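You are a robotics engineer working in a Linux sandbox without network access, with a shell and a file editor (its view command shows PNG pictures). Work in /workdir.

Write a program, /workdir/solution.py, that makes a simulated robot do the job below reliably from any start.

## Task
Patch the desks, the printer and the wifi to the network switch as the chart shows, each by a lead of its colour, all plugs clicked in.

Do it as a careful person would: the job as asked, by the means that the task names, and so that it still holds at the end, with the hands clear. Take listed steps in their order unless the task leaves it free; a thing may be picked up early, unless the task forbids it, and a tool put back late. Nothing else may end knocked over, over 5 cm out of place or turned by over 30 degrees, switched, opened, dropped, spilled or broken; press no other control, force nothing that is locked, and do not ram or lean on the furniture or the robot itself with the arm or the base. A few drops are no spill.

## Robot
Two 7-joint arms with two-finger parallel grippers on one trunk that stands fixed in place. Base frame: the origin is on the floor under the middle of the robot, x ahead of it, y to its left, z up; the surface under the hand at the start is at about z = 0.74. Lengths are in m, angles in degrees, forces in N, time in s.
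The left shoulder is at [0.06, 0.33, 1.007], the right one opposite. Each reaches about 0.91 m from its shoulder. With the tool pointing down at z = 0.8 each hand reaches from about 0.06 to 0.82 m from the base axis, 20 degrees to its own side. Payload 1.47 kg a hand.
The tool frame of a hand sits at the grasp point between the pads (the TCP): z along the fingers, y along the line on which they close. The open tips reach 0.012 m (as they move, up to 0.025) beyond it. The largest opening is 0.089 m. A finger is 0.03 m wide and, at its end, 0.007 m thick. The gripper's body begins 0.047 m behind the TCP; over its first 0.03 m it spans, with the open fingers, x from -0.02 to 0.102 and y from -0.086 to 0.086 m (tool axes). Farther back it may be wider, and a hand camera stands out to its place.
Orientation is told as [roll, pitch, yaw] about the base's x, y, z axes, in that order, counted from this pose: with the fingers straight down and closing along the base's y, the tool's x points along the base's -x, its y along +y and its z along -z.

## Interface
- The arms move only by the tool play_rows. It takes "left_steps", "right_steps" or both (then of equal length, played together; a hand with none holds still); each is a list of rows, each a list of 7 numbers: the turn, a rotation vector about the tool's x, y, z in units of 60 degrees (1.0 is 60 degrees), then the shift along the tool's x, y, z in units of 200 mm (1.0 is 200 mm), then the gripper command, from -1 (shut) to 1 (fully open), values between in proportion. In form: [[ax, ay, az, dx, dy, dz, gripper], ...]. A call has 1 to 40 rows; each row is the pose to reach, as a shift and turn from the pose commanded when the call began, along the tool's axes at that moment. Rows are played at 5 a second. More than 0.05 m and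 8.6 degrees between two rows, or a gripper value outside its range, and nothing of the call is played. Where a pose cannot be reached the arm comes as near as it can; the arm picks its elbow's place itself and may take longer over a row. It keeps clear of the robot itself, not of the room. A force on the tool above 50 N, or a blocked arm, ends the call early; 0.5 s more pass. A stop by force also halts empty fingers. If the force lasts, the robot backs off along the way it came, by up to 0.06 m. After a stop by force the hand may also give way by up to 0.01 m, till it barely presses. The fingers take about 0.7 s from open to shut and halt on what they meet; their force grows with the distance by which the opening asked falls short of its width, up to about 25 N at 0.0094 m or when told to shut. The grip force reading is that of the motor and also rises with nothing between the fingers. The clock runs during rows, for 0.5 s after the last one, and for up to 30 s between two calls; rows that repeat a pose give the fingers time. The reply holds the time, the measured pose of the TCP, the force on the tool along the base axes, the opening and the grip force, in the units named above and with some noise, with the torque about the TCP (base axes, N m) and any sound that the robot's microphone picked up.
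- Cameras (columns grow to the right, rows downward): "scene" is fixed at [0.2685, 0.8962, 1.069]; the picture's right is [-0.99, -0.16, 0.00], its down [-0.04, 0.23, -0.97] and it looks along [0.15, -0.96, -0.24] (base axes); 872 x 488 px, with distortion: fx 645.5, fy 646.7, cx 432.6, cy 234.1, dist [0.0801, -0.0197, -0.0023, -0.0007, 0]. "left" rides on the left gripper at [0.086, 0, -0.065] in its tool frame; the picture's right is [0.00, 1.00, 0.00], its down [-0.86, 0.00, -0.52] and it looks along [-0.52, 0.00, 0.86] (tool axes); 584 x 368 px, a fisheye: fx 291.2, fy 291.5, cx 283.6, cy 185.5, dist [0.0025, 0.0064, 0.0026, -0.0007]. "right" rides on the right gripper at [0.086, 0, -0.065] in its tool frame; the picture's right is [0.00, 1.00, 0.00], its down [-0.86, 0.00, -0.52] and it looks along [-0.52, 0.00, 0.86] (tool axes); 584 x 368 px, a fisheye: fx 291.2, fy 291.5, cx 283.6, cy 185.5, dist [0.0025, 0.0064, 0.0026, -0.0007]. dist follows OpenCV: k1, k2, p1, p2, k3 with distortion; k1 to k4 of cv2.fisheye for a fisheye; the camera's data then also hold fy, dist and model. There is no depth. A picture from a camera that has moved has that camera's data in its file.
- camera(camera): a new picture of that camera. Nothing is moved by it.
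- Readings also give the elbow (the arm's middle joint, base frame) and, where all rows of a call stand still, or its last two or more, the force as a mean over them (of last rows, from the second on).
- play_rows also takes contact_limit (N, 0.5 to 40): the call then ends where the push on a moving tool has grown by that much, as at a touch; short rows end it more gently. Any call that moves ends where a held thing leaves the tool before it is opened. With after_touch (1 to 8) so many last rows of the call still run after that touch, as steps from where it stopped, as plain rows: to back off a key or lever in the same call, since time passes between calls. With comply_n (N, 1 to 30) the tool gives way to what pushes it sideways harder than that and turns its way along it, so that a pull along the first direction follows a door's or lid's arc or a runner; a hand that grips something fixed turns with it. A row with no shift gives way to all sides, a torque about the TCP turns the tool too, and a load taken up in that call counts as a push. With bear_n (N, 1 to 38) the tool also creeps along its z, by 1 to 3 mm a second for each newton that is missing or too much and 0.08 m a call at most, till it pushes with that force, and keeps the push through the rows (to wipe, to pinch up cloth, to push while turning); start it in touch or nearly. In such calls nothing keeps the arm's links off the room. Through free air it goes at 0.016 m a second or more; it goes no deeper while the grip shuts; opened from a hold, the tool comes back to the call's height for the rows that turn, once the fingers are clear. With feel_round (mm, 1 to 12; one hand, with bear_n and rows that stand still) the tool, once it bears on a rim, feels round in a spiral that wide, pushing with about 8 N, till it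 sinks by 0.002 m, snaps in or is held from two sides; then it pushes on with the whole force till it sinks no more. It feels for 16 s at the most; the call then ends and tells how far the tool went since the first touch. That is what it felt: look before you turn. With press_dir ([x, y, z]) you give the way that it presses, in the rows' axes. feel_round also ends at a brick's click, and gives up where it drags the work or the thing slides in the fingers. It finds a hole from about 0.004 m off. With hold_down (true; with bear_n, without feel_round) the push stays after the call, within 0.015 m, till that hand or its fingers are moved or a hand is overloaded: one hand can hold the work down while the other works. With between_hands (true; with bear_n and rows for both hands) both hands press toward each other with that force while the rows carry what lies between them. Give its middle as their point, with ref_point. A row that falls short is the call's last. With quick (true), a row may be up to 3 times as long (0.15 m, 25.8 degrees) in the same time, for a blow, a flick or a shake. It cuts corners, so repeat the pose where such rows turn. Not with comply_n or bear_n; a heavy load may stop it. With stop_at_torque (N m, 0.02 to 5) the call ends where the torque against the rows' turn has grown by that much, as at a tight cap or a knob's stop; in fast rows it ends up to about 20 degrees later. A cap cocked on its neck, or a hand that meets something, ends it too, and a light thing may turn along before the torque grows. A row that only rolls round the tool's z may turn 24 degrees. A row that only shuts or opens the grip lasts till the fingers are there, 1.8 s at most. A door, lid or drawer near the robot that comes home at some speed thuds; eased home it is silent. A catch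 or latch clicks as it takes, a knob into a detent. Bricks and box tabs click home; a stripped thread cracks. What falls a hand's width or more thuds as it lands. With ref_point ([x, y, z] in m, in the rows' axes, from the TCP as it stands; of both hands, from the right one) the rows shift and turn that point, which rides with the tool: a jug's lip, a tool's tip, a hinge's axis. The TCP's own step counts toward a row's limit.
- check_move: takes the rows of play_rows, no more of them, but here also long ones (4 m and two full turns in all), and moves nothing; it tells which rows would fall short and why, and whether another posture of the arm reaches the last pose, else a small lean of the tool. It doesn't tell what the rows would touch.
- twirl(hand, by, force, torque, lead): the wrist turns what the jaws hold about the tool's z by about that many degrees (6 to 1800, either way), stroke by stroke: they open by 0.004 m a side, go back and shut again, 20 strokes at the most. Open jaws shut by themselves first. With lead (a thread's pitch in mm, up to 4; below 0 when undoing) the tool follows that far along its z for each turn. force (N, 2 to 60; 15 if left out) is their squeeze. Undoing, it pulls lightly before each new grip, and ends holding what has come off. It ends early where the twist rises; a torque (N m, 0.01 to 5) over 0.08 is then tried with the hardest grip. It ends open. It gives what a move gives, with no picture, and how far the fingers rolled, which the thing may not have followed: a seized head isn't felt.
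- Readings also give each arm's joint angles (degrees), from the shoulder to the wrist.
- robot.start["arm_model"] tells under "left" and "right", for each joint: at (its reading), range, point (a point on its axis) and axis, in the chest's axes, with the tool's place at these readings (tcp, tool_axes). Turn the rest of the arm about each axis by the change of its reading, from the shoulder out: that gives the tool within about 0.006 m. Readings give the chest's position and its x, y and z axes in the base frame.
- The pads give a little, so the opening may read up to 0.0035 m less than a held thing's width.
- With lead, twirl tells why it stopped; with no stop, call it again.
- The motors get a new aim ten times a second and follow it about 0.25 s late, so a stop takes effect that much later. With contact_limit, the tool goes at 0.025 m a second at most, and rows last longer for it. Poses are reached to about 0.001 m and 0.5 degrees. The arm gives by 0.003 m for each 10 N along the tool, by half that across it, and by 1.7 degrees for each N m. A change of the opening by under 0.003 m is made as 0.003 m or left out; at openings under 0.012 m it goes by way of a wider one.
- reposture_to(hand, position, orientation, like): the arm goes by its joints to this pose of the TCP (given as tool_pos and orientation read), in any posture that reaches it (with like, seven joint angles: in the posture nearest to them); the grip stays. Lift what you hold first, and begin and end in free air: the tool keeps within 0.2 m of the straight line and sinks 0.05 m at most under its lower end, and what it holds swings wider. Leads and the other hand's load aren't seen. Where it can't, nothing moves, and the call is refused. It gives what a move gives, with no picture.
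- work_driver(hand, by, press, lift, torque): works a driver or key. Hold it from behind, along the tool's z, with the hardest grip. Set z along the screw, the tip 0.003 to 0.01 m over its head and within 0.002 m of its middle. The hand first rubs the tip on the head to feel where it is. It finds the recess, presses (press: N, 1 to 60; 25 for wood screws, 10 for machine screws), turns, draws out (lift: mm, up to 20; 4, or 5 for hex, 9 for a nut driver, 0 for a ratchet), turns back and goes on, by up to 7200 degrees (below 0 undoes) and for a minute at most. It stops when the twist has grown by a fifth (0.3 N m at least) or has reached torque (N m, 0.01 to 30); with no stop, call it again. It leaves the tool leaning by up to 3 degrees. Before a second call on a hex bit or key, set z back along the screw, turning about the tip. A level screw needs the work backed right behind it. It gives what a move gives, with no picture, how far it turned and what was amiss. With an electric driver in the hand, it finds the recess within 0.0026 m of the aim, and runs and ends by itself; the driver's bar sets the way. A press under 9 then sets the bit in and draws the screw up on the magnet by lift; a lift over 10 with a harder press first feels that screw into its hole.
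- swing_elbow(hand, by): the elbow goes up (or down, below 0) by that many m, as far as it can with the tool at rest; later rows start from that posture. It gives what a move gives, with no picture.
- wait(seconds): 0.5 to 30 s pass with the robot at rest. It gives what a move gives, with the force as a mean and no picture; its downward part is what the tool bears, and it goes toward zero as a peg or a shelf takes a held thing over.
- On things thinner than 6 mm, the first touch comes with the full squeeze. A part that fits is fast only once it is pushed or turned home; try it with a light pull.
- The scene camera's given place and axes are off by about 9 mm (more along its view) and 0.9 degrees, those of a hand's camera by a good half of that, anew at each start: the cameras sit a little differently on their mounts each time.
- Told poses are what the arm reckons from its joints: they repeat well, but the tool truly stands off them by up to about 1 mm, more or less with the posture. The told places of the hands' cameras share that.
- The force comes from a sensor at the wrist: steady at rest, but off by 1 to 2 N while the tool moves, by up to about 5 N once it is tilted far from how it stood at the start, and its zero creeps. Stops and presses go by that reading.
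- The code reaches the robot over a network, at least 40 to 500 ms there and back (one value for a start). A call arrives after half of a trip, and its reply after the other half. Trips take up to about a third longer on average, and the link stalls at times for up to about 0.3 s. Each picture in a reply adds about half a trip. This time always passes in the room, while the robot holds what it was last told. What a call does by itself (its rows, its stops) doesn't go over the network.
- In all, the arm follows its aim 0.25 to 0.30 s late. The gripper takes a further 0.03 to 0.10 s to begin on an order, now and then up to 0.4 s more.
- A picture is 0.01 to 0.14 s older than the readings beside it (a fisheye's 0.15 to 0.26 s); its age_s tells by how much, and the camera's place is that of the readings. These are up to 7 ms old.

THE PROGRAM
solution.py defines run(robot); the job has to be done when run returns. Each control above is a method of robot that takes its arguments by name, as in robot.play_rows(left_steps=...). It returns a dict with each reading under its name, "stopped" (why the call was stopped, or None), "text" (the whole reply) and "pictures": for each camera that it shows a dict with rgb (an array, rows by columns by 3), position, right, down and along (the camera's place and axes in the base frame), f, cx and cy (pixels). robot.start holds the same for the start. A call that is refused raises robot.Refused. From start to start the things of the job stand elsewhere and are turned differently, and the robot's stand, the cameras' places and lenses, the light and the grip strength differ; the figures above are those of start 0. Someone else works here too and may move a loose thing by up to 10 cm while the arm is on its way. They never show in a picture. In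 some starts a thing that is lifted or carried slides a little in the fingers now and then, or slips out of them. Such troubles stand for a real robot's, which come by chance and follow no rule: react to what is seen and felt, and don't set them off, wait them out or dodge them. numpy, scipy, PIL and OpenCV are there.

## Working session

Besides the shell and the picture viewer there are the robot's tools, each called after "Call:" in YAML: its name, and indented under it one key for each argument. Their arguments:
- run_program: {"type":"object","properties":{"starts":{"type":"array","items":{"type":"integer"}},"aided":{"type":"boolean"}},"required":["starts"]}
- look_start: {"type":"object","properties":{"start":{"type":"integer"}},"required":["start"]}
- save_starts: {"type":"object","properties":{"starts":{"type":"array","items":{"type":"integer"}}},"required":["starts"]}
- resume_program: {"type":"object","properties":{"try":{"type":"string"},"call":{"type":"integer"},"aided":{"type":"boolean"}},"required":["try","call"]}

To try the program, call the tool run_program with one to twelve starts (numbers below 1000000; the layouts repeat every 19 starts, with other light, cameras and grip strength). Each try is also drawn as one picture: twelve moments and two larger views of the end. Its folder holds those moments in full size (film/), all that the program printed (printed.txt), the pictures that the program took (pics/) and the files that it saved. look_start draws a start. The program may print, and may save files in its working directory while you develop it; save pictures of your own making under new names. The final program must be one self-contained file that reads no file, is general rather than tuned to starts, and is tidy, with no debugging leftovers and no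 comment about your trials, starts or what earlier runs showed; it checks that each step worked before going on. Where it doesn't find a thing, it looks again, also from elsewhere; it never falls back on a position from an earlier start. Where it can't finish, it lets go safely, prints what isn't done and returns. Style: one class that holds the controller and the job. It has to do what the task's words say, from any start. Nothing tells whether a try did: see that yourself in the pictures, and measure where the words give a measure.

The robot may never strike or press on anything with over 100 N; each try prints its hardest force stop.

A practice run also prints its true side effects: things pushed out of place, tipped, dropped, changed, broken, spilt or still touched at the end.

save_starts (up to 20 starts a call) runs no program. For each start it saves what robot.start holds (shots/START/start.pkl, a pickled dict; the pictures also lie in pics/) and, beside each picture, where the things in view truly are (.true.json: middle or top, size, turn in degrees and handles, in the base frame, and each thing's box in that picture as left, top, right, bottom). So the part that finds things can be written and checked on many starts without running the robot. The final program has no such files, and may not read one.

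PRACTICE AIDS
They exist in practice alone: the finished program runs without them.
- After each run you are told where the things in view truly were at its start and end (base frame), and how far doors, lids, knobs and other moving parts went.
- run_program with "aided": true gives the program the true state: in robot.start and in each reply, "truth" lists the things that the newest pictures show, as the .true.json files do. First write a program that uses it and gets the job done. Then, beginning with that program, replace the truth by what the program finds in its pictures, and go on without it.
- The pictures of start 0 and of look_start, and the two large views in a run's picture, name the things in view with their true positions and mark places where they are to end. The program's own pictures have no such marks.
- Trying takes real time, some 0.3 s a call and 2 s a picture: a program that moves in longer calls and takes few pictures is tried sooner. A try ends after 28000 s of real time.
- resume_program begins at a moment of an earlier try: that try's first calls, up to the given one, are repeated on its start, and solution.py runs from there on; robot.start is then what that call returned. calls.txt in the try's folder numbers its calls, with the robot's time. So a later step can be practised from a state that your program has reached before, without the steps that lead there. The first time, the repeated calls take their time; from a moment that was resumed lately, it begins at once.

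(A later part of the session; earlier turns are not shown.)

```bash
cd /workdir && cat src/c_leads.py
```

```text
# ---------------------------------------------------------------- the bench

def outline_mask(view, corners, margin):
    """The pixels covered by the convex body with these corners."""
    edges = [np.linspace(a, b, 7) for a, b in itertools.combinations(corners, 2)]
    hull = cv2.convexHull(np.int32(project(view, np.concatenate(edges))))
    mask = cv2.fillConvexPoly(np.zeros(view.rgb.shape[:2], np.uint8), hull, 1)
    return cv2.dilate(mask, np.ones((2 * margin + 1,) * 2, np.uint8)) > 0


def add_layers(view, boxes, middle, tool):
    """Note in a view the leads' colours, what the fingers do not hide, and where the boxes are."""
    rows, columns = np.indices(view.rgb.shape[:2])
    seen = np.hypot(columns - view.middle[0], rows - view.middle[1]) < 0.95 * view.focal[0]
    for side in (1, -1):
        finger = lattice([-0.016, 0.016], side * (view.opening / 2 + np.array([0, 0.012])), [TIP_LENGTH, -0.05])
        link = lattice([-0.016, 0.016], side * (view.opening / 2 + np.array([0, 0.05])), [-0.02, -0.06])
        for part in (finger, link):
            seen &= ~outline_mask(view, tool[:3] + part @ tool_axes(*tool[3:]).T, 6)
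    corners = lattice([0, BOX_SIZE[0]], [-BOX_SIZE[1] / 2, BOX_SIZE[1] / 2], [-PORT_HEIGHT, BOX_SIZE[2] - PORT_HEIGHT])
    panel, switch = (outline_mask(view, boxes[kind][:3] + corners, 1) for kind in ("panel", "switch"))
    bench = project(view, middle + lattice(np.arange(-0.33, 0, 0.005), np.arange(-0.42, 0.42, 0.005), [0.0]))
    table = lookup(view.rgb, bench[lookup(np.float32(seen), bench) > 0.9])
    greyness = table.min(1) / (table.max(1) + 1)
    shares = colour_shares(view.rgb, np.median(table[greyness > 0.85 * np.percentile(greyness, 75)], axis=0))
    shares[switch, 0] = (shares[switch, 0] - 0.35).clip(0) * 1.5       # the switch is dark blue itself
    view.shares = shares.astype(np.float32)
    view.sight = np.dstack([seen, panel | switch]).astype(np.float32)
    view.boxes_middle = middle
    view.boxes_end = (boxes["panel"][1] - boxes["switch"][1] + BOX_SIZE[1]) / 2
    return view


def colours_at(view, points):
    """The leads' colours that a view shows at points, and whether it can see these."""
    pixels = project(view, points)
    sight = lookup(view.sight, pixels)
    clear = (points[..., 0] < view.boxes_middle[0]) | (sight[..., 1] < 0.01)
    aside = view.centre[1] - view.boxes_middle[1]
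    if abs(aside) > view.boxes_end:
        clear |= np.sign(aside) * (points[..., 1] - view.boxes_middle[1]) > view.boxes_end - 0.008
    return lookup(view.shares, pixels), clear & (sight[..., 0] > 0.99)


def steep_part(view, points):
    """The indices of the points that a view looks down on steeply."""
    sight = points - view.centre
    return np.flatnonzero(np.hypot(sight[:, 0], sight[:, 1]) < -1.35 * sight[:, 2])


def carve(views, points):
    """How surely each colour of lead is at the points: no view may show bare ground there."""
    filled, count = np.ones(len(points), np.float32), np.zeros(len(points), np.uint8)
    total = np.zeros((len(points), len(COLOURS)), np.float32)
    live = np.arange(len(points))
    for view in views:
        live = live[filled[live] > 0.05]
        steep = live[steep_part(view, points[live])]
        for part in np.array_split(steep, len(steep) // 100000 + 1) if len(steep) else ():
            colours, seen = colours_at(view, points[part])
            part, colours = part[seen], colours[seen]
            filled[part] = np.minimum(filled[part], ((colours.sum(-1) - 0.15) / 0.35).clip(0, 1))
            total[part] += colours
            count[part] += 1
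    total *= (filled * (count >= 2) / (total.sum(-1) + 1e-6))[:, None]
    return total


def ghosts(views, points, colours):
    """Which carved points are mere crossings of sight lines: in every view a lower lead lies behind them."""
    ghostly = np.ones(len(points), bool)
    for view in views:
        part = steep_part(view, points)
        if len(part):
            part = part[colours_at(view, points[part])[1]]
            columns, rows = np.int32(project(view, points[part]).round()).T
            shown = view.shares[rows, columns].argmax(-1)
            solid = colours[part, shown] > 0.3
            lowest = np.full(view.rgb.shape[:2], np.inf, np.float32)
            np.minimum.at(lowest, (rows[solid], columns[solid]), points[part[solid], 2])
            ghostly[part] &= cv2.erode(lowest, np.ones((3, 3), np.uint8))[rows, columns] < points[part, 2] - 0.017
    return ghostly


def map_bench(views, middle, arcs):
    """The leads over the table, as a grid of x, y, height and colour, with a plan of the patched ones' zone."""
    low, cell, shape = middle + [-0.40, -0.45, 0.0025], np.array([0.002, 0.002, 0.004]), (250, 450, 15)
    points = np.float32(low) + np.float32(cell) * np.indices(shape, np.float32).reshape(3, -1).T
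    colours = carve(views, points)
    carved = np.flatnonzero(colours.sum(-1) > 0.05)
    colours[carved[ghosts(views, points[carved], colours[carved])]] = 0
    grid = colours.reshape(*shape, len(COLOURS))
    bench = SimpleNamespace(low=low, cell=cell, grid=grid, filled=grid.sum(-1), plans=grid.max(2), views=views,
                            edge=middle[0] - TABLE_DEPTH, end=middle[1] + TABLE_END)
    bench.off_arcs = distances(bench, zone_plan(bench, arcs))
    return bench


def plan_cells(bench, points):
    """The cells under points, as OpenCV draws them."""
    return np.int32(np.round((points[:, :2] - bench.low[:2]) / bench.cell[:2]))[:, ::-1]


def zone_plan(bench, outlines):
    """A plan that is one inside these outlines."""
    plan = np.zeros(bench.filled.shape[:2], np.uint8)
    for outline in outlines:
        cv2.fillPoly(plan, [plan_cells(bench, outline)], 1)
    return plan


def distances(bench, taken):
    """For each place on a plan, the distance to the nearest one that is taken."""
    return np.minimum(cv2.distanceTransform(np.uint8(taken == 0), cv2.DIST_L2, 3) * np.float32(bench.cell[0]), 1)


def filled_at(bench, points, colour=None):
    """How surely a lead, of this colour or of any, is at each of the points."""
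    places = np.moveaxis((points - bench.low) / bench.cell, -1, 0)
    return map_coordinates(bench.filled if colour is None else bench.grid[..., colour], places, order=1, mode="grid-constant")


def plan_at(bench, plan, points):
    """A plan of the bench, read under points."""
    return lookup(plan, ((points[..., :2] - bench.low[:2]) / bench.cell[:2])[..., ::-1])


# ---------------------------------------------------------------- plugs

def plug_axes(poses):
    """A plug's forward, left and up; a pose is its body's middle and its roll, pitch and heading."""
    return Rotation.from_euler("xyz", poses[..., 3:], degrees=True).as_matrix()


@functools.cache
def plug_probes():
    """Spots on the edges of a plug's body, the edges' ways, and weighted spots along its middle."""
    spots, runs = [], []
    for run, count in enumerate((6, 4, 2)):
        for signs in itertools.product((-1.0, 1.0), repeat=2):
            spots += [np.insert(signs, run, along) for along in np.linspace(-0.75, 0.75, count)]
            runs += [np.eye(3)[run]] * count
    body = lattice([-0.008, 0, 0.008], [-0.003, 0.003], [0.0])
    boot = lattice([-0.018, -0.022, -0.026, -0.030], [0.0], [0.0])
    nose = lattice([0.019, 0.022], [-0.003, 0.003], [0.0])
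    return np.array(spots), np.array(runs), np.vstack([body, boot, nose]), np.repeat([1 / 6, 1 / 4, -1 / 4], [6, 4, 4])


def plug_scores(views, colour, poses):
    """How well plugs at these poses fill a colour's outlines in the views, up to 1."""
    spots, runs, core, core_weights = plug_probes()
    outward = spots * (1 - runs)
    bands = np.resize([0.002, 0.0008], len(spots))[:, None]
    axes, centres = plug_axes(poses), poses[:, None, :3]
    total, weight = 0.0, 0.0
    for view in views:
        camera = (view.centre - centres) @ axes
        on_outline = ((outward * camera > BODY / 2) & (outward < [1, 2, 2])).sum(-1) == 1      # the nose hides the front
        normal = np.cross(runs, camera)
        normal *= (np.sign((normal * outward).sum(-1)) / (np.linalg.norm(normal, axis=-1) + 1e-9))[..., None]
        local = np.concatenate([spots * BODY / 2 - bands * normal, spots * BODY / 2 + bands * normal,
                                np.broadcast_to(core, (len(poses), *core.shape))], axis=1)
        colours, seen = colours_at(view, centres + local @ axes.transpose(0, 2, 1))
        inside, outside, middle = np.split((2.5 * colours[..., colour] - 0.8).clip(0, 1), [len(spots), 2 * len(spots)], axis=1)
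        contrast = ((inside - outside) * on_outline).sum(1) / np.maximum(on_outline.sum(1), 1)
        usable = seen.all(1) * (0.1 / np.linalg.norm(view.centre - centres[:, 0], axis=1)) ** 2
        total, weight = total + usable * (0.6 * contrast + 0.2 * middle @ core_weights), weight + usable
    return total / (weight + 1e-9)


def fit_plug(views, colour, pose, spread, rounds):
    """Refine a plug's pose by drawing poses around the best ones, in the nearest views that show it."""
    around = pose[:3] + lattice([-0.02, 0.02], [-0.02, 0.02], [0.0])
    views = sorted(views, key=lambda view: np.linalg.norm(view.centre - pose[:3]) - 0.2 * colours_at(view, around)[1].mean())[:4]
    draw = np.random.default_rng(0)
    spread = spread * np.array([0.002, 0.002, 0.002, 0, 5, 7])
    for _ in range(rounds):
        poses = pose + spread * draw.standard_normal((72, 6))
        poses[0] = pose
        poses[:, 2] = np.maximum(poses[:, 2], TABLE_Z - 0.0005 + np.abs(plug_axes(poses)[:, 2]) @ BODY / 2)
        best = poses[np.argsort(-plug_scores(views, colour, poses))[:9]]
        pose, spread = best.mean(0), 0.35 * spread + 0.75 * best.std(0)
    return SimpleNamespace(colour=colour, pose=pose, score=plug_scores(views, colour, pose[None])[0])


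def plug_in_hand(view, tool, grasp):
    """Correct a grasp's record of its plug by where the body and the nose are seen to end.

    The camera looks along the plug from above: a nose that is lower seems shorter.
    """
    along = np.arange(0, 0.035, 0.0001)
    strip = lattice(-grasp.ahead - along, np.linspace(-0.004, 0.004, 9), [grasp.below - BODY[2] / 2])
    colours = lookup(view.rgb, project(view, tool[:3] + strip @ tool_axes(*tool[3:]).T)).reshape(len(along), -1, 3).mean(1)
    tint = colours / (colours.sum(1, keepdims=True) + 1) - 1 / 3
    body = tint[:40].mean(0)
    change = np.linalg.norm(gaussian_filter1d(colours, 5, axis=0, order=1), axis=1)
    front = along[np.argmax(tint @ body < 0.5 * body @ body)]
    front = along[np.argmax(change * (np.abs(along - front) < 0.0025))]
    tip = along[np.argmax(change * (np.abs(along - front - 0.0095) < 0.006))]
    grasp.pitch = (0.0093 - tip + front) / 0.00042
    miss = front - BODY[0] / 2 + 0.00026 * grasp.pitch
    grasp.ahead, grasp.below = grasp.ahead + 0.45 * miss, grasp.below - 0.4 * miss


def overlap(plug, other):
    """Whether two poses are too close for two plugs."""
    return np.all(np.abs((other[:3] - plug[:3]) @ plug_axes(plug * [1, 1, 1, 0, 1, 1])) < [0.028, 0.011, 0.012])


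def solid_plug(bench, colour, pose, spread, rounds):
    """A fitted plug whose score is lessened by the share of its body that is seen to be empty."""
    plug = fit_plug(bench.views, colour, pose, spread, rounds)
    body = lattice([-0.008, 0, 0.008], [-0.004, 0, 0.004], [-0.003, 0.003])
    plug.score *= min(filled_at(bench, plug.pose[:3] + body @ plug_axes(plug.pose).T).mean() / 0.85, 1) ** 2
    return plug


def find_plugs(bench, colour, count, seated):
    """The likeliest loose plugs of a colour, at most so many, given the seated plugs' poses."""
    offsets = lattice(*[bench.cell[0] * np.arange(-15, 16)] * 2)
    headings = np.arange(-180, 180, 15)
    layers = np.ascontiguousarray(bench.grid[:, :, 1::2, colour])
    matches, levels = [], []
    for heading in headings:
        along, across = offsets @ direction(heading)[:2], np.abs(offsets @ direction(heading + 90)[:2])
        parts = (((np.abs(along) < 0.012) & (across < 0.0065), 1.0), ((along < -0.014) & (across < 0.0022), 0.25),
                 ((along > 0.016) & (along < 0.026) & (across < 0.0065), -0.4),
                 ((np.abs(along) < 0.022) & (np.abs(across - 0.011) < 0.002), -0.3))
        match = cv2.filter2D(layers, -1, sum(weight * part / part.sum() for part, weight in parts).reshape(31, 31))
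        matches.append(match.max(-1))
        levels.append(np.uint8(1 + 2 * match.argmax(-1)))
    matches = np.array(matches)
    rough = []
    while len(rough) < 4 * count + 4 and matches.max() > 0.45:
        turn, i, j = np.unravel_index(matches.argmax(), matches.shape)
        matches[np.abs(wrap(headings - headings[turn])) < 50, max(i - 5, 0):i + 6, max(j - 5, 0):j + 7] = 0
        pose = np.array([*(bench.low + bench.cell * [i, j, levels[turn][i, j]]), 0, 0, headings[turn]])
        if not any(overlap(other, pose) for other in seated):
            rough.append(solid_plug(bench, colour, pose, 1.0, 2))
    plugs = []
    for plug in sorted(rough, key=lambda plug: -plug.score):
        if len(plugs) <= count and not any(overlap(other.pose, plug.pose) for other in plugs):
            plug = solid_plug(bench, colour, plug.pose, 0.7, 4)
            if plug.score > 0.25 and not any(overlap(other, plug.pose) for other in seated + [p.pose for p in plugs]):
                plugs.append(plug)
    return sorted(plugs, key=lambda plug: -plug.score)[:count]


# ---------------------------------------------------------------- cords

def trace_cord(bench, colour, start, heading):
    """Follow a cord for about half its length, keeping many guesses.

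    Gives, for the last few steps, the guesses' paths, headings and costs. A cord that starts on
    the table is not sought up among the patched ones, and one that hangs over the edge may not show.
    """
    own = bench.plans[..., colour]
    if start[2] < TABLE_Z + 0.012:
        own = np.where(bench.off_arcs < 0.025, bench.grid[:, :, :4, colour].max(2), own)
    plan = cv2.GaussianBlur(np.maximum(own, 0.5 * bench.plans.max(-1)), (0, 0), 0.7) * 1.15
    turns = np.array([0, 6, -6, 14, -14, 25, -25, 40, -40, 60, -60])
    paths, headings, costs = start[None, None, :2], np.array([heading]), np.zeros(1)
    half = round(CORD_LENGTH / 2 / CORD_STEP)
    guesses = []
    for step in range(half + 2):
        parents = np.repeat(np.arange(len(costs)), len(turns))
        headings = (headings[:, None] + turns).ravel()
        strides = CORD_STEP * np.column_stack([np.cos(np.radians(headings)), np.sin(np.radians(headings))])
        ends = paths[parents, -1] + strides
        shown = (plan_at(bench, plan, ends) + plan_at(bench, plan, ends - strides / 2)) / 2
        shown = np.maximum(shown, 0.6 * (ends[:, 0] < bench.edge))
        stiffness = 0.8 if step < half - 9 else 0.2
        costs = (costs[:, None] + stiffness * (turns / 30) ** 2).ravel() + 1 - shown.clip(0, 1)
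        order = np.argsort(costs)
        cells = np.column_stack([ends / 0.003, headings / 20]).round()[order] @ [1e6, 1e3, 1]
        kept = order[np.sort(np.unique(cells, return_index=True)[1])[:400]]
        paths, headings, costs = np.concatenate([paths[parents[kept]], ends[kept, None]], axis=1), headings[kept], costs[kept]
        if step >= half - 3:
            guesses += zip(paths[:200], headings, costs + 0.3 * (half - step))
    return guesses


def trace_from(bench, plug):
    return trace_cord(bench, plug.colour, plug.pose[:3] - BOOT_END * plug_axes(plug.pose)[:, 0], plug.pose[5] + 180)


def join_cords(first, second):
    """The cost of two traces being the halves of one cord, and the two halves."""
    (ends, headings, costs), (other_ends, other_headings, other_costs) = (
        map(np.array, zip(*[(path[-1], heading, cost) for path, heading, cost in guesses])) for guesses in (first, second))
    gaps = np.hypot(ends[:, None, 0] - other_ends[:, 0], ends[:, None, 1] - other_ends[:, 1])
    total = costs[:, None] + other_costs + gaps / 0.004 + 2 * (1 + np.cos(np.radians(headings[:, None] - other_headings)))
    i, j = np.unravel_index(total.argmin(), total.shape)
    return total[i, j], first[i][0], second[j][0]


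def pairings(items):
    """All ways to pair some of the items."""
    if len(items) < 2:
        return [[]]
    first, *rest = items
    return pairings(rest) + [[(first, other), *pairs] for other in rest for pairs in pairings([k for k in rest if k != other])]


def pair_plugs(bench, plugs, complete):
    """The pairs among a colour's plugs that share a cord, and whether each is beyond doubt.

    Each paired plug gets its half of the cord. If no plug is missing, a poorly seen cord will do.
    """
    traces = [trace_from(bench, plug) for plug in plugs]
    joins = {(i, j): join_cords(traces[i], traces[j]) for i, j in itertools.combinations(range(len(plugs)), 2)}
    ranked = sorted((sum(min(joins[pair][0], 60) - (80 if complete else 28) for pair in pairs), pairs)
                    for pairs in pairings(range(len(plugs))))
    for i, j in ranked[0][1]:
        plugs[i].cord, plugs[j].cord = joins[i, j][1:]
        yield plugs[i], plugs[j], next(cost for cost, pairs in ranked if (i, j) not in pairs) > ranked[0][0] + 4


def retraces(path, leads):
    """Whether most of a path runs along the cord of one of these leads."""
    return any(np.mean(np.linalg.norm(path[:, None] - lead.cord, axis=-1).min(1) < 0.004) > 0.75 for lead in leads)


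def guess_end(bench, colour, apex, start, heading, leads):
    """A guess of the plug that a cord leads to from its bend; none if the cord is lost or is one of these leads'."""
    path, _, cost = min(trace_cord(bench, colour, np.array([*start, TABLE_Z]), heading), key=lambda guess: guess[2])
    path = path[:np.linalg.norm(path - apex, axis=1).argmax() + 1]
    if cost < 15 and len(path) > 24 and path[-1, 0] > bench.edge and not retraces(path, leads):
        return SimpleNamespace(colour=colour, pose=np.array([*path[-1], TABLE_Z, 0, 0, heading_of(path[-1] - path[-4])]),
                               cord=np.vstack([path[-3:0:-1], apex]))
    return None


def find_stray(bench, colour, leads):
    """Find a further lead, whose plugs do not show, by its bend; give guesses of the plugs, or none."""
    plan = bench.grid[:, :, :4, colour].max(2)
    plan -= cv2.dilate(cv2.erode(plan, np.ones((4, 4), np.uint8)), np.ones((6, 6), np.uint8))       # plugs
    for lead in leads:
        cv2.polylines(plan, [plan_cells(bench, lead.cord)], False, 0, 5)
    offsets = lattice(*[bench.cell[0] * np.arange(-25, 26)] * 2)
    bends = []
    for heading, radius in itertools.product(range(-180, 180, 15), (0.007, 0.011, 0.016, 0.023)):
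        along, across = offsets @ direction(heading)[:2], offsets @ direction(heading + 90)[:2]
        off = np.hypot(np.minimum(along, 0), across) - radius
        parts = (((np.abs(off) < 0.0015) & (along < 0), 0.6), ((np.abs(off) < 0.002) & (np.abs(along - 0.015) < 0.015), 0.4),
                 ((np.abs(np.abs(off) - 0.007) < 0.0015) & (along < 0), -0.6))
        match = cv2.filter2D(plan.clip(0), -1, sum(weight * part / part.sum() for part, weight in parts).reshape(51, 51))
        bends.append((match.max(), heading, radius, np.unravel_index(match.argmax(), match.shape)))
    for match, heading, radius, cell in sorted(bends, reverse=True)[:8]:
        apex = (bench.low + bench.cell * [*cell, 0] - radius * direction(heading))[:2]
        plugs = [guess_end(bench, colour, apex, apex + 0.76 * radius * direction(heading + side * 67)[:2], heading + side * 45, leads)
                 for side in (1, -1)]
        if match > 0.3 and all(plugs) and np.linalg.norm(plugs[0].pose[:2] - plugs[1].pose[:2]) < 0.13:
            return plugs
    return []


def find_half(bench, plugs, leads):
    """Follow the cord of a plug that has no partner round its bend; give the plug and a guess of the other, or none."""
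    for plug in plugs:
        if not hasattr(plug, "cord"):
            path, heading, cost = min(trace_from(bench, plug), key=lambda guess: guess[2])
            if (plug.score > 0.55 or cost < 15) and not retraces(path, leads):
                plug.cord = path
                return [plug, guess_end(bench, plug.colour, path[-1], path[-1], heading, leads) or plug]
    return []


def cord_heights(bench, colour, path):
    """The height of a cord along a path; not a number where it does not show."""
    heights = bench.low[2] + bench.cell[2] * np.arange(bench.filled.shape[2])
    columns = filled_at(bench, np.stack(np.broadcast_arrays(path[:, :1], path[:, 1:], heights), -1), colour) ** 3
    return np.where(columns.max(1) > 0.06, columns @ heights / (columns.sum(1) + 1e-9), np.nan)


def crossing_places(path, other):
    """The pairs of indices at which two paths cross, in order along the first."""
    def straddles(a, b):
        runs, offsets = np.diff(a, axis=0)[:, None], b - a[:-1, None]
        return np.diff(runs[..., 0] * offsets[..., 1] > runs[..., 1] * offsets[..., 0], axis=1)

    return np.argwhere(straddles(path, other) & straddles(other, path).T)


def crossings(bench, lead, other, end=None):
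    """Where two leads, or two legs, clearly cross: the index along each, and whether the first is the lower."""
    gaps = np.linalg.norm(lead.cord[:end, None] - other.cord[:end], axis=-1)
    distinct = 0.008 if lead.colour == other.colour else 0
    found = []
    for place in crossing_places(lead.cord[:end], other.cord[:end]):
        heights = []
        for part, apart, k in zip((lead, other), (gaps.min(1), gaps.min(0)), place):
            beside = [i for i in np.argsort(np.abs(np.arange(len(apart)) - k - 0.5)) if apart[i] > distinct][:4] or [k]
            heights.append(np.nan_to_num(cord_heights(bench, part.colour, part.cord[beside]), nan=TABLE_Z).mean())
        if abs(heights[0] - heights[1]) > 0.0012:
            found.append((*place, heights[0] < heights[1]))
    return found


def underneath(crossed):
    return sum(lower for _, _, lower in crossed)


def essential(crossed):
    """The crossings but for those where a cord runs along another, over it and back."""
    kept = []
    for i, j, lower in crossed:
        if kept and kept[-1][2] == lower and abs(i - kept[-1][0] - abs(j - kept[-1][1])) <= 3:
            kept.pop()
        else:
            kept.append((i, j, lower))
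    return kept


def weave(crossed):
    """By how many crossings two leads are woven together; by none if one can be lifted off the other."""
    kept = essential(crossed)
    return len(kept) if 0 < underneath(kept) < len(kept) else 0


def make_lead(bench, plug, other, sure):
    """A loose lead and its line from the left plug to the right one, named by the side on which they leave the bend."""
    bend = (plug.cord[-1] + other.cord[-1]) / 2
    seen = min(max(np.sum(end.cord[:-6, 0] > bench.edge), 8) for end in (plug, other))
    legs = np.array([end.cord[seen - 8:seen] for end in (plug, other)])
    on_left = wrap(heading_of((legs[0] - legs[1]).mean(0)) - heading_of((legs[:, 0] - legs[:, -1]).sum(0))) > 0
    ends = (plug, other) if on_left else (other, plug)
    left, right = (np.vstack([end.cord[0] + np.outer(CORD_STEP * np.arange(6, 0, -1), direction(end.pose[5])[:2]), end.cord])
                   for end in ends)
    return SimpleNamespace(colour=plug.colour, bend=bend, cord=np.vstack([left, right[::-1]]), sure=sure, job=None,
                           plugs=dict(zip(HANDS, ends)))
```

```bash
cd /workdir && cat src/d_plan.py src/z_dev.py; for r in 60 64 65 70 74; do echo == $r; ls runs/027_start$r | head -30 | tr '\n' ' '; tail -c 600 runs/027_start$r/out.txt; done
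```

```text
# ---------------------------------------------------------------- room for the hands

def stretch(hand, pose):
    """How far the wrist is from the shoulder with a hand at a pose."""
    axis = tool_axes(*pose[3:])[:, 2]
    offset = pose[:3] - WRIST * axis - SHOULDER * [1, SIDE[hand], 1]
    return np.hypot(offset @ axis, np.linalg.norm(np.cross(offset, axis)) - WRIST_CRANK)


def reaches(hand, pose):
    """Whether a hand can stand at a pose, clear of both shoulders.

    A hand that is turned inward of its arm makes the elbow swing out, on the right toward the file rack.
    """
    own, other = (pose[:2] - SHOULDER[:2] * [1, side] for side in (SIDE[hand], -SIDE[hand]))
    least = max(28 - 90 * np.hypot(*own), {"left": -12, "right": 6}[hand])
    return (FOLDED < stretch(hand, pose) < REACH and np.hypot(*own) > 0.23 and np.hypot(*other) > 0.275
            and SIDE[hand] * pose[1] > -0.25 and least < SIDE[hand] * (pose[5] - heading_of(own)) < 300)


@functools.cache
def gripper_points():
    """Points all over the fingers, their links, the gripper's body, its camera and the wrist, in the tool frame."""
    blocks = (((-0.015, 0.015), 0.025, (-0.018, TIP_LENGTH)), ((-0.02, 0.02), 0.05, (-0.04, -0.03)),
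              ((-0.022, 0.022), 0.066, (-0.06, -0.042)), ((-0.035, 0.035), 0.053, (-0.2, -0.047)),
              ((-0.055, 0.0), 0.04, (-0.2, -0.083)), ((0.035, 0.115), 0.025, (-0.12, -0.045)),
              ((-0.05, 0.05), 0.05, (-WRIST - 0.05, -WRIST)))
    return np.vstack([lattice(np.linspace(*x, 5), np.linspace(-y, y, 7), np.linspace(*z, 2)) for x, y, z in blocks])


def gripper_at(pose):
    return pose[:3] + gripper_points() @ tool_axes(*pose[3:]).T


def hand_balls(hand, pose):
    """The middles and radii of balls that cover the fingers, the camera, the gripper and the forearm."""
    local = np.array([[0, 0, 0], [0.09, 0, -0.08], *[[0, 0, -back] for back in np.linspace(0.06, WRIST + 0.02, 6)]])
    middles = pose[:3] + local @ tool_axes(*pose[3:]).T
    forearm = np.outer([0.05, 0.1, 0.15, 0.2], direction(heading_of(SHOULDER * [1, SIDE[hand], 1] - middles[-1])))
    return np.vstack([middles, middles[-1] + forearm]), np.repeat([0.03, 0.035, 0.058], [1, 1, 10])


def hands_apart(hand, pose, other_pose, margin=0.01):
    """Whether a hand can come down to a pose beside the other one, each on its own side."""
    others, other_radii = hand_balls(OTHER[hand], other_pose)
    middles, radii = hand_balls(hand, pose)
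    lifts = np.linspace(0, max(TRAVEL_Z - pose[2], 0), 4)[:, None, None, None] * UP
    gaps = np.linalg.norm(middles[:, None] + lifts - others, axis=-1) - radii[:, None] - other_radii
    return gaps.min() > margin and SIDE[hand] * (pose[1] - other_pose[1]) > 0.02


def leaning(pose, grasp, angle):
    """A pose with the hand of this grasp leaning toward its own side."""
    return np.array([*pose[:3], SIDE[grasp.hand] * (angle if grasp.flip else -angle), *pose[4:]])


def without(bench, plugs):
    """The bench with these plugs and their halves of the cord taken off it."""
    kept = np.ones(bench.filled.shape[:2], np.uint8)
    for plug in plugs:
        cells = plan_cells(bench, np.vstack([plug.pose[:2] + 0.01 * direction(plug.pose[5])[:2], plug.cord]))
        cv2.polylines(kept, [cells], False, 0, 6)
        cv2.polylines(kept, [cells[:2]], False, 0, 10)
    return SimpleNamespace(**{**vars(bench), "filled": bench.filled * kept[..., None]})


def clutter(bench, pose, opening, core):
    """The volume of leads, in cubic mm, in the way of fingers that come down round a core this wide."""
    spots = lattice(np.linspace(-0.016, 0.016, 17), np.arange(core / 2 + 0.003, opening / 2 + 0.013, 0.002),
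                    np.arange(0.004, 0.05, 0.004))
    spots = spots[(spots[:, 1] < opening / 2 + 0.0075) | (spots[:, 2] > 0.014)]
    axes = np.array([direction(pose[5]), direction(pose[5] + 90), UP])
    return 16 * filled_at(bench, pose[:3] - TIP_LENGTH * UP + np.vstack([spots, spots * [1, -1, 1]]) @ axes).sum()


def room_plan(bench):
    """For each place, the distance to the nearest lead."""
    return distances(bench, cv2.blur(bench.filled.max(2), (2, 2)) > 0.4)


def cramp(bench, room, poses):
    """How cramped plugs would lie at these x, y and headings, from 0 to 1."""
    forward = np.stack([np.cos(np.radians(poses[..., 2])), np.sin(np.radians(poses[..., 2]))], -1)
    along = poses[..., None, :2] + np.array([-0.025, -0.01, 0.005, 0.02])[:, None] * forward[..., None, :]
    return np.clip(1 - np.minimum(plan_at(bench, room, along), plan_at(bench, bench.off_arcs, along)) / 0.035, 0, 1).mean(-1)


def arc_outline(ports):
    """The corners of the blunt V in which a patched lead hangs between two ports, the left one first."""
    left, right = (port[:2] for port in ports)
    sag = np.sqrt(max((CORD_LENGTH / 2 - 0.015) ** 2 - np.sum((left - right) ** 2) / 4, 0))
    apex = (left + right) / 2 - [0.042 + sag, 0]
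    return np.array([left, left - [0.064, 0], apex + [0, 0.016], apex - [0, 0.016], right - [0.064, 0], right])


# ---------------------------------------------------------------- moving a loose lead

def trailed(pose, bend, shift):
    """Where a plug trails to as its lead's bend is shifted."""
    leg = pose[:2] - bend
    return turned(pose, bend, wrap(heading_of(leg - shift) - heading_of(leg))) + [*shift, 0, 0, 0, 0]


def draws(lead):
    """The ways to draw a lead back by its bend, each a turn about the bend and a shift, with the plugs' new poses."""
    middle = np.mean([plug.pose for plug in lead.plugs.values()], axis=0)
    for slant, length in itertools.product(range(-60, 61, 15), np.arange(0.04, 0.26, 0.015)):
        shift = length * direction(heading_of(lead.bend - middle[:2]) + slant)[:2]
        yield SimpleNamespace(part="bend", turn=trailed(middle, lead.bend, shift)[5] - middle[5], shift=shift, lift=0.03, cost=0,
                              plugs={hand: trailed(plug.pose, lead.bend, shift) for hand, plug in lead.plugs.items()})


def swings(lead, part):
    """The same for swinging one plug round the bend and pulling it on; the legs may cross only to undo a weave."""
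    plug, other, side = lead.plugs[part], lead.plugs[OTHER[part]], SIDE[part]
    for turn, length in np.vstack([lattice(np.arange(-90, 121, 3), [0]), lattice(np.arange(-90, 121, 10), np.arange(0.04, 0.21, 0.04))]):
        turn *= side
        heading = heading_of(plug.pose[:2] - lead.bend) + turn
        shift = length * direction(heading)[:2]
        plugs = {part: turned(plug.pose, lead.bend, turn) + [*shift, 0, 0, 0, 0], OTHER[part]: trailed(other.pose, lead.bend, shift)}
        spread = side * wrap(heading - heading_of(plugs[OTHER[part]][:2] - lead.bend - shift))
        if (-45 if lead.woven else 12) < spread < 105 and abs(turn) + 100 * length > 7 and plug is not other:
            yield SimpleNamespace(part=part, turn=turn, shift=shift, lift=0.05, plugs=plugs, cost=4 * (spread < 12))


def weave_after(lead, move):
    """By how many crossings a lead stays woven with others, if a swung leg comes to lie on top of all."""
    if move.part == "bend" or move.shift.any():
        return lead.woven
    way = SIDE[move.part]
    cord, pose = lead.cord[::way], move.plugs[move.part]
    met = [(other, [(i if way > 0 else len(cord) - 2 - i, j, lower) for i, j, lower in crossed[::way]]) for other, crossed in lead.crossed]
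    free = min([len(cord) // 2, *(i for _, crossed in met for i, _, lower in crossed if lower)])
    if free < 24:
        return lead.woven
    leg = np.linspace(pose[:2] + 0.014 * direction(pose[5])[:2], cord[free], free + 1)
    return sum(weave([(i, j, False) for i, j in crossing_places(leg, other.cord)] + [place for place in crossed if place[0] >= free])
               for other, crossed in met)


def move_cost(bench, room, lead, move):
    """What speaks against a move: its length, the leads that it sweeps over, and how the plugs and the bend come to lie."""
    before, after = np.array([plug.pose for plug in lead.plugs.values()]), np.array([move.plugs[hand] for hand in lead.plugs])
    bend = lead.bend + move.shift
    legs = np.linspace(np.linspace(before[:, :2], lead.bend, 7), np.linspace(after[:, :2], bend, 7), 6)
    swept = plan_at(bench, room, legs) < 0.012
    return (3 * np.linalg.norm((after - before)[:, :2], axis=1).max() + abs(move.turn) / 150
            + 2 * swept.mean() + 5 * swept[-1].mean() * (not lead.sure)
            + 2 * cramp(bench, room, after[:, [0, 1, 5]]).sum()
            + 120 * np.maximum(0.03 - plan_at(bench, bench.off_arcs, after), 0).sum()
            + np.interp(abs(wrap(np.ptp(heading_of((after[:, :2] - bend).T)))), [4, 8.5, 18], [3, 0.5, 0])
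            + np.interp(bench.edge - bend[0], [0, 0.05, 0.11, 0.12], [0, 0.2, 1, 100])
            + np.interp(after[:, 0].min() - bench.edge, [0.04, 0.05, 0.08], [100, 1, 0])
            + np.interp(bench.end - legs[-1, ..., 1].max(), [0, 0.04], [4, 0]))


# ================= development hooks (not in the final file)
import sys, os, time, pickle, traceback
np.set_printoptions(precision=4, suppress=True, linewidth=200)
PAL = np.array([[255,120,40],[40,200,40],[0,220,255],[40,40,255]], np.float32)
def draw(bench, plugs=(), marks=(), k=2, title=''):
    im = cv2.resize(np.clip(bench.plans @ PAL, 0, 255).astype(np.uint8), None, fx=k, fy=k, interpolation=cv2.INTER_LINEAR)
    px = lambda p: np.int32(((np.asarray(p)[..., :2] - bench.low[:2]) / bench.cell[:2] + 0.5)[..., ::-1] * k * 8)
    for p in plugs:
        if hasattr(p, 'cord'):
            for q in px(p.cord): cv2.circle(im, tuple(int(v) for v in q), 6, (255,255,255), -1, cv2.LINE_AA, 3)
        c = np.array([[-1,-1,0],[1,-1,0],[1.9,0,0],[1,1,0],[-1,1,0]]) * BODY / 2
        cv2.polylines(im, [px(p.pose[:3] + c @ plug_axes(p.pose * [1,1,1,0,1,1]).T)], True, (255,255,255), 1, cv2.LINE_AA, 3)
    for m in marks: cv2.polylines(im, [px(np.array([q[:2] for q in m]))], False, (255,0,255), 1, cv2.LINE_AA, 3)
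    im = im[::-1, ::-1].copy()
    for p in plugs:
        if hasattr(p, 'score'):
            u = px(p.pose[:3]) // 8; cv2.putText(im, f'{p.score*100:.0f}', (int(im.shape[1]-u[0]-8), int(im.shape[0]-u[1]-26)), 0, 0.4, (200,200,200), 1)
    cv2.putText(im, title, (4, 16), 0, 0.55, (255,255,255), 1)
    return im
def short(v):
    if isinstance(v, SimpleNamespace):
        if hasattr(v, 'grid'): return 'B'
        return '{' + ' '.join(f'{k}={short(x)}' for k, x in vars(v).items() if k not in ('cord', 'job', 'plug', 'plugs', 'pickup', 'lift')) + '}'
    if isinstance(v, np.ndarray): return '[' + ' '.join(f'{x:.4f}' if i < 3 else f'{x:.1f}' for i, x in enumerate(v.ravel())) + ']'
    if isinstance(v, (tuple, list)): return '(' + ', '.join(map(short, v)) + ')'
    if isinstance(v, (float, np.floating)): return f'{v:.4f}'
    return str(v)
class Spy:
    def __init__(s, robot): s.r = robot; s.start = robot.start; s.n = 0; s.t0 = time.time(); s.Refused = robot.Refused; s.pic = None
    def play_rows(s, **kw):
        s.n += 1; L = s.r.play_rows(**kw)
        ex = [l[:150] for l in L['text'].split('\n') if not l.startswith(('left_','right_','chest','clock','left joints','right joints','truth','stops so far'))]
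        hs = [h for h in HANDS if h + '_steps' in kw]
        ex = [l for l in ex if not l.startswith('hardest')]
        for h in hs:
            print(f"      #{s.n} t={L['clock']} {h[0]} n={len(kw[h+'_steps'])} cl={kw.get('contact_limit')} p={L[h+'_tool_pos']} o={L[h+'_orientation']} F={L[h+'_ft_force']} w={L[h+'_opening']} J={[round(a) for a in L[h+'_joint angles']]} ez={L[h+'_elbow'][2]:.2f}", *(ex if h == hs[-1] else []))
        return L
    def reposture_to(s, **kw):
        s.n += 1
        try: L = s.r.reposture_to(**kw)
        except s.Refused as e: print('      REFUSED', kw, e); raise
        h = kw['hand']; print(f"      #{s.n} t={L['clock']} reposture {h} J={[round(a) for a in L[h+'_joint angles']]} p={L[h+'_tool_pos']}", L['stopped']); return L
    def swing_elbow(s, **kw):
        s.n += 1; L = s.r.swing_elbow(**kw); print(f"      #{s.n} t={L['clock']} ELBOW J={[round(a) for a in L['right_joint angles']]} e={L['right_elbow']}", L['stopped']); return L
    def camera(s, **kw):
        s.n += 1; L = s.r.camera(**kw); s.pic = L['pictures'][kw['camera']]; s.truth = L.get('truth'); return L
DROPS = os.getcwd().split('start')[-1].isdigit() and 1900 <= int(os.getcwd().split('start')[-1]) < 3800
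class Dev(Patcher):
    patches = 0; stage = None
    def drop(s, hand):
        print('  DROP', hand, 'left the tool'); s.grip(hand, 0.04); s.go(hand, s.pose[hand] + [0, 0, 0.01, 0, 0, 0]); s.grip(hand, 0.0)
    def present(s, grasps, job):
        s.patches += 1; s.kind = (s.patches // 2 + int(os.getcwd().split('start')[-1])) % 4 if DROPS and s.patches % 2 and len(grasps) == 2 else None
        s.stage = 0; s.victim = grasps[-1].hand
        try: return super().present(grasps, job)
        finally: s.stage = None
    def carry(s, routes):
        r = super().carry(routes)
        if s.stage is not None:
            s.stage += 1
            if s.kind == s.stage - 1 < 3: s.drop(s.victim); return False
        return r
    patience = 6; step = -1; shots = []; plugs = []; marks = []; bench = None
    def look(s, hand):
        v = super().look(hand)
        s.shots.append(dict(n=s.robot.n, hand=hand, tool=s.measured(hand), opening=v.opening, png=cv2.imencode('.png', np.uint8(v.rgb))[1], pic={k: x for k, x in s.robot.pic.items() if k != 'rgb'}))
        return v
    def survey(s, attempt):
        s.flush(); s.step += 1; s.shots = []; s.plugs = []; s.marks = []; s.bench = None
        s.state = pickle.dumps(dict(call=s.robot.n, boxes=s.boxes, mounts=s.mounts, middle=s.middle, jobs=s.jobs, patience=s.patience, tried=s.tried, in_hand=s.in_hand, pose=s.pose, opening=s.opening))
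        print(f"== step {s.step} call {s.robot.n} t={s.reply['clock']} real={time.time()-s.robot.t0:.0f} cpu={time.process_time():.0f} seated={sum(len(j.seated) for j in s.jobs)}")
        s.bench = super().survey(attempt); s.flush()
        if s.step >= (16 if DROPS else 32): raise KeyError('limit')
        print('  seated fill', [round(float(filled_at(s.bench, s.seated_pose(j, k)[:3] + lattice([-0.008, -0.004, 0.0], [-0.003, 0.003], [-0.002, 0.002])).mean()), 2) for j in s.jobs for k in j.seated])
        return s.bench
    def flush(s):
        if s.bench is not None:
            pickle.dump(dict(state=pickle.loads(s.state), shots=s.shots), open(f'step{s.step:02d}.pkl', 'wb'))
            cv2.imwrite(f'map{s.step:02d}.png', draw(s.bench, s.plugs, s.marks, title=f"{os.path.basename(os.getcwd())} step {s.step}"))
    def rank(s, bench, leads):
        r = super().rank(bench, leads); print('  under', *[f"{COLOURS[a.colour][0]}{a.bend[1]:.2f}/{COLOURS[b.colour][0]}:" + ','.join(f"{i}{'u' if u else 'o'}{j}" for i, j, u in c) + ' WOVEN' * bool(weave(c)) for a in leads for b, c in a.crossed if a.bend[1] > b.bend[1]]); s.plugs = [p for l in leads for p in l.plugs.values()]
        for l in r: print(f"  lead {COLOURS[l.colour]} cost={l.cost:.2f} pickup={l.pickup and round(l.pickup.cost, 2)} job={bool(l.job)} sure={l.sure}", *[f"{h[0]}:{short(p.pose)}/{getattr(p, 'score', 0):.2f}" for h, p in l.plugs.items()])
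        return r
    def patch_lead(s, bench, lead, leads):
        job = s.job_for(lead); print('  PATCH', COLOURS[lead.colour], job.ports, short(lead.pickup))
        s.marks += [[lead.pickup.grasps[0].pose, *lead.pickup.swing]] + [[p.pose, s.port(job, BOX_OF[h])] for h, p in lead.plugs.items()]; s.flush()
        return super().patch_lead(bench, lead, leads)
    def drag(s, plan):
        print('  DRAG', 'draw' if plan.move.part == 'bend' else ('unweave' if plan.move.undone > 0 else 'swing') + plan.move.part[0], COLOURS[int(plan_at(s.bench, s.bench.plans, plan.hold.pose).argmax())], short(SimpleNamespace(hold=plan.hold, route=plan.route, cost=plan.cost)), 'PRED', short(list(plan.move.plugs.values()))); s.marks += [plan.route] + [[q[:2] + 0.027 * direction(q[5])[:2], q[:2] - 0.03 * direction(q[5])[:2]] for q in plan.move.plugs.values()]; s.flush(); return super().drag(plan)
    def look_round(s, hand, pose):
        b = super().look_round(hand, pose); cv2.imwrite(f'mini{s.step:02d}.png', draw(b, title='mini')); return b
    def insert(s, grasp, job):
        if grasp.flip: s.inhand(grasp, 'pre')
        r = super().insert(grasp, job)
        if s.kind == 3 and grasp.hand != s.victim: s.drop(s.victim)
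        print(f'  inhand a{grasp.ahead*1000:.1f} b{grasp.below*1000:.1f} p{grasp.pitch:.1f}'); s.flush(); return r
    def push(s, grasp, job, aim):
        print('  > push', short(aim)); r = super().push(grasp, job, aim); print('  < push', short(r)); return r
    def inhand(s, grasp, tag):
        s.go(grasp.hand, s.pose[grasp.hand], hold=0); v = s.look(grasp.hand); s.shots[-1].update(tag=tag, grasp={k: x for k, x in vars(grasp).items() if k != 'plug'}, colour=grasp.plug.colour, truth=s.robot.truth); s.flush()
def _log(name, args=False):
    f = getattr(Dev, name)
    def g(s, *a, **k):
        if args: print(f'  > {name}', *map(short, a), short(a[1].plug) if name == 'pick' else '')
        r = f(s, *a, **k); print(f'  < {name}', short(r)); return r
    setattr(Dev, name, g)
for _n in ('pick', 'take', 'put_down', 'unplug', 'lay_aside', 'tip_over'): _log(_n, True)
for _n in ('find_boxes', 'find_jobs', 'find_partner', 'present', 'push_home', 'insert', 'advance'): _log(_n)
_pp = pair_plugs
def pair_plugs(bench, plugs, complete):
    j = list(_pp(bench, plugs, complete))
    if plugs and not complete: print('  pairs', COLOURS[plugs[0].colour], complete, len(j), [round(float(getattr(p, 'score', 9)), 2) for p in plugs])
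    return j
def run(robot):
    real = sys.stdout; sys.stdout = open('out.txt', 'w', buffering=1); p = Dev(Spy(robot))
    try:
        p.run()
    except Exception: traceback.print_exc(file=sys.stdout)
    p.flush()
    m = f"END steps={p.step} seated={sum(len(j.seated) for j in p.jobs)} t={p.reply['clock']} real={time.time()-p.robot.t0:.0f} cpu={time.process_time():.0f}"
    print(m); print(m, file=real); sys.stdout = real
== 60
map00.png map01.png map02.png map03.png map04.png map05.png map06.png mini02.png mini05.png out.txt pics printed.txt solution.py step00.pkl step01.pkl step02.pkl step03.pkl step04.pkl step05.pkl step06.pkl      #319 t=639.6 l n=7 cl=None p=[0.3872, 0.1803, 0.9567] o=[-0.1, 6.0, -0.1] F=[-0.4, -0.6, 0.2] w=0.0136 J=[-16, -20, 35, 134, 14, 69, -168] ez=1.30
      #319 t=639.6 r n=7 cl=None p=[0.3864, -0.0803, 0.9569] o=[0.2, 5.9, 0.1] F=[-0.5, 0.1, 0.1] w=0.0139 J=[30, -7, 6, 125, 5, 66, -147] ez=1.30
      #322 t=643.1 l n=7 cl=None p=[0.4281, 0.3809, 0.9512] o=[0.1, 10.1, 16.6] F=[0.1, -1.0, 0.1] w=0.0136 J=[-27, -10, 18, 128, 4, 71, -175] ez=1.30
      #322 t=643.1 r n=7 cl=None p=[0.4319, -0.2622, 0.9509] o=[0.0, 10.3, -1.6] F=[-0.8, 0.3, 0.4] w=0.0139 J=[18, -8, -9, 127, 1, 71, -169] ez=1.30
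== 64
calls.txt film film.png map00.png map01.png out.txt pics printed.txt solution.py step00.pkl step01.pkl .22
      #97 t=195.7 l n=7 cl=None p=[0.337, 0.231, 0.9562] o=[0.1, 6.1, 0.2] F=[-0.2, 0.4, -0.5] w=0.0144 J=[7, -30, 10, 145, 7, 71, -167] ez=1.29
      #97 t=195.7 r n=7 cl=None p=[0.3368, -0.0303, 0.9558] o=[0.2, 5.9, 0.0] F=[0.0, -0.4, -0.3] w=0.0134 J=[22, -8, 22, 127, 8, 66, -140] ez=1.30
      #100 t=199.3 l n=7 cl=None p=[0.3762, 0.4414, 0.9515] o=[0.0, 9.9, 25.7] F=[-0.7, 0.3, -0.7] w=0.0144 J=[-10, -17, -9, 135, -2, 72, -172] ez=1.30
      #100 t=199.3 r n=7 cl=None p=[0.3824, -0.2102, 0.9514] o=[0.0, 9.8, -0.2] F=[-0.3, -0.2, -0.4] w=0.0134 J=[13, -16, 5, 134, 5, 71, -164] ez=1.30
== 65
calls.txt film film.png map00.png map01.png map02.png out.txt pics printed.txt solution.py step00.pkl step01.pkl step02.pkl 64 0.0 3.3 -33.0]/0.69
  PATCH green {'panel': 4, 'switch': 6} {grasps=({hand=left flip=0 pose=[0.4761 0.1602 0.7692 0.0 0.0 6.2] opening=0.0280 back=0.0085 pitch=0 cost=0.8121}, {hand=right flip=0 pose=[0.4786 0.1221 0.7704 0.0 0.0 3.4] opening=0.0280 back=0.0085 pitch=0 cost=0.7527}) swing=([0.4643 0.1580 0.8200 0.0 0.0 6.2], [0.4479 0.2079 0.8200 0.0 0.0 13.7], [0.4071 0.2647 0.8200 -20.0 0.0 23.7]) cost=1.8071}
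  > pick B {hand=left flip=0 pose=[0.4761 0.1602 0.7692 0.0 0.0 6.2] opening=0.0280 back=0.0085 pitch=0 cost=0.8121} {colour=1 pose=[0.4845 0.1611 0.7457 0.0 0.2 6.2] score=0.7063}
== 70
map00.png map01.png map02.png map03.png map04.png map05.png map06.png map07.png map08.png map09.png out.txt pics printed.txt solution.py step00.pkl step01.pkl step02.pkl step03.pkl step04.pkl step05.pkl step06.pkl step07.pkl step08.pkl step09.pkl  -155] ez=1.20
      #343 t=643.6 l n=7 cl=None p=[0.388, 0.1808, 0.9567] o=[0.0, 6.1, 0.1] F=[0.1, 0.5, 0.4] w=0.0143 J=[12, -16, 10, 134, 6, 68, -161] ez=1.30
      #343 t=643.6 r n=7 cl=None p=[0.387, -0.0806, 0.956] o=[0.0, 6.0, 0.1] F=[0.5, 0.0, 0.1] w=0.0136 J=[19, -7, 16, 125, 6, 66, -148] ez=1.30
      #346 t=646.4 l n=7 cl=None p=[0.429, 0.3807, 0.9503] o=[-0.1, 10.0, 16.2] F=[0.1, 0.6, 0.6] w=0.0143 J=[-1, -10, -7, 129, 0, 71, -172] ez=1.30
      #346 t=646.4 r n=7 cl=None p=[0.432, -0.262, 0.9514] o=[0.0, 9.9, -1.3] F=[0.5, -0.1, 0.0] w=0.0136 J=[9, -9, 1, 128, 2, 71, -170] ez=1.30
== 74
map00.png map01.png map02.png map03.png map04.png map05.png map06.png map07.png mini04.png mini05.png out.txt pics printed.txt solution.py step00.pkl step01.pkl step02.pkl step03.pkl step04.pkl step05.pkl step06.pkl step07.pkl , 0.5, 0.7] w=0.0145 J=[21, 16, 22, 136, -12, 29, -110] ez=1.27
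      #309 t=685.2 r n=1 cl=None p=[0.373, -0.0296, 0.7669] o=[0.0, 0.1, -18.1] F=[-0.4, 0.9, 0.6] w=0.0084 J=[21, 16, 22, 136, -12, 29, -110] ez=1.27
  < take 0.0084
      #310 t=686.6 r n=1 cl=None p=[0.373, -0.0296, 0.7668] o=[0.0, 0.1, -18.1] F=[-0.2, 0.7, 0.7] w=0.0137 J=[21, 16, 22, 136, -12, 29, -110] ez=1.27
      #311 t=691.2 r n=5 cl=4 p=[0.3726, -0.0293, 0.8552] o=[0.0, 0.1, -18.1] F=[-0.4, 0.5, 0.4] w=0.0137 J=[18, 3, 25, 134, -2, 44, -117] ez=1.30
  < advance True
== step 8 call 311 t=691.2 real=1127 cpu=127 seated=0
```

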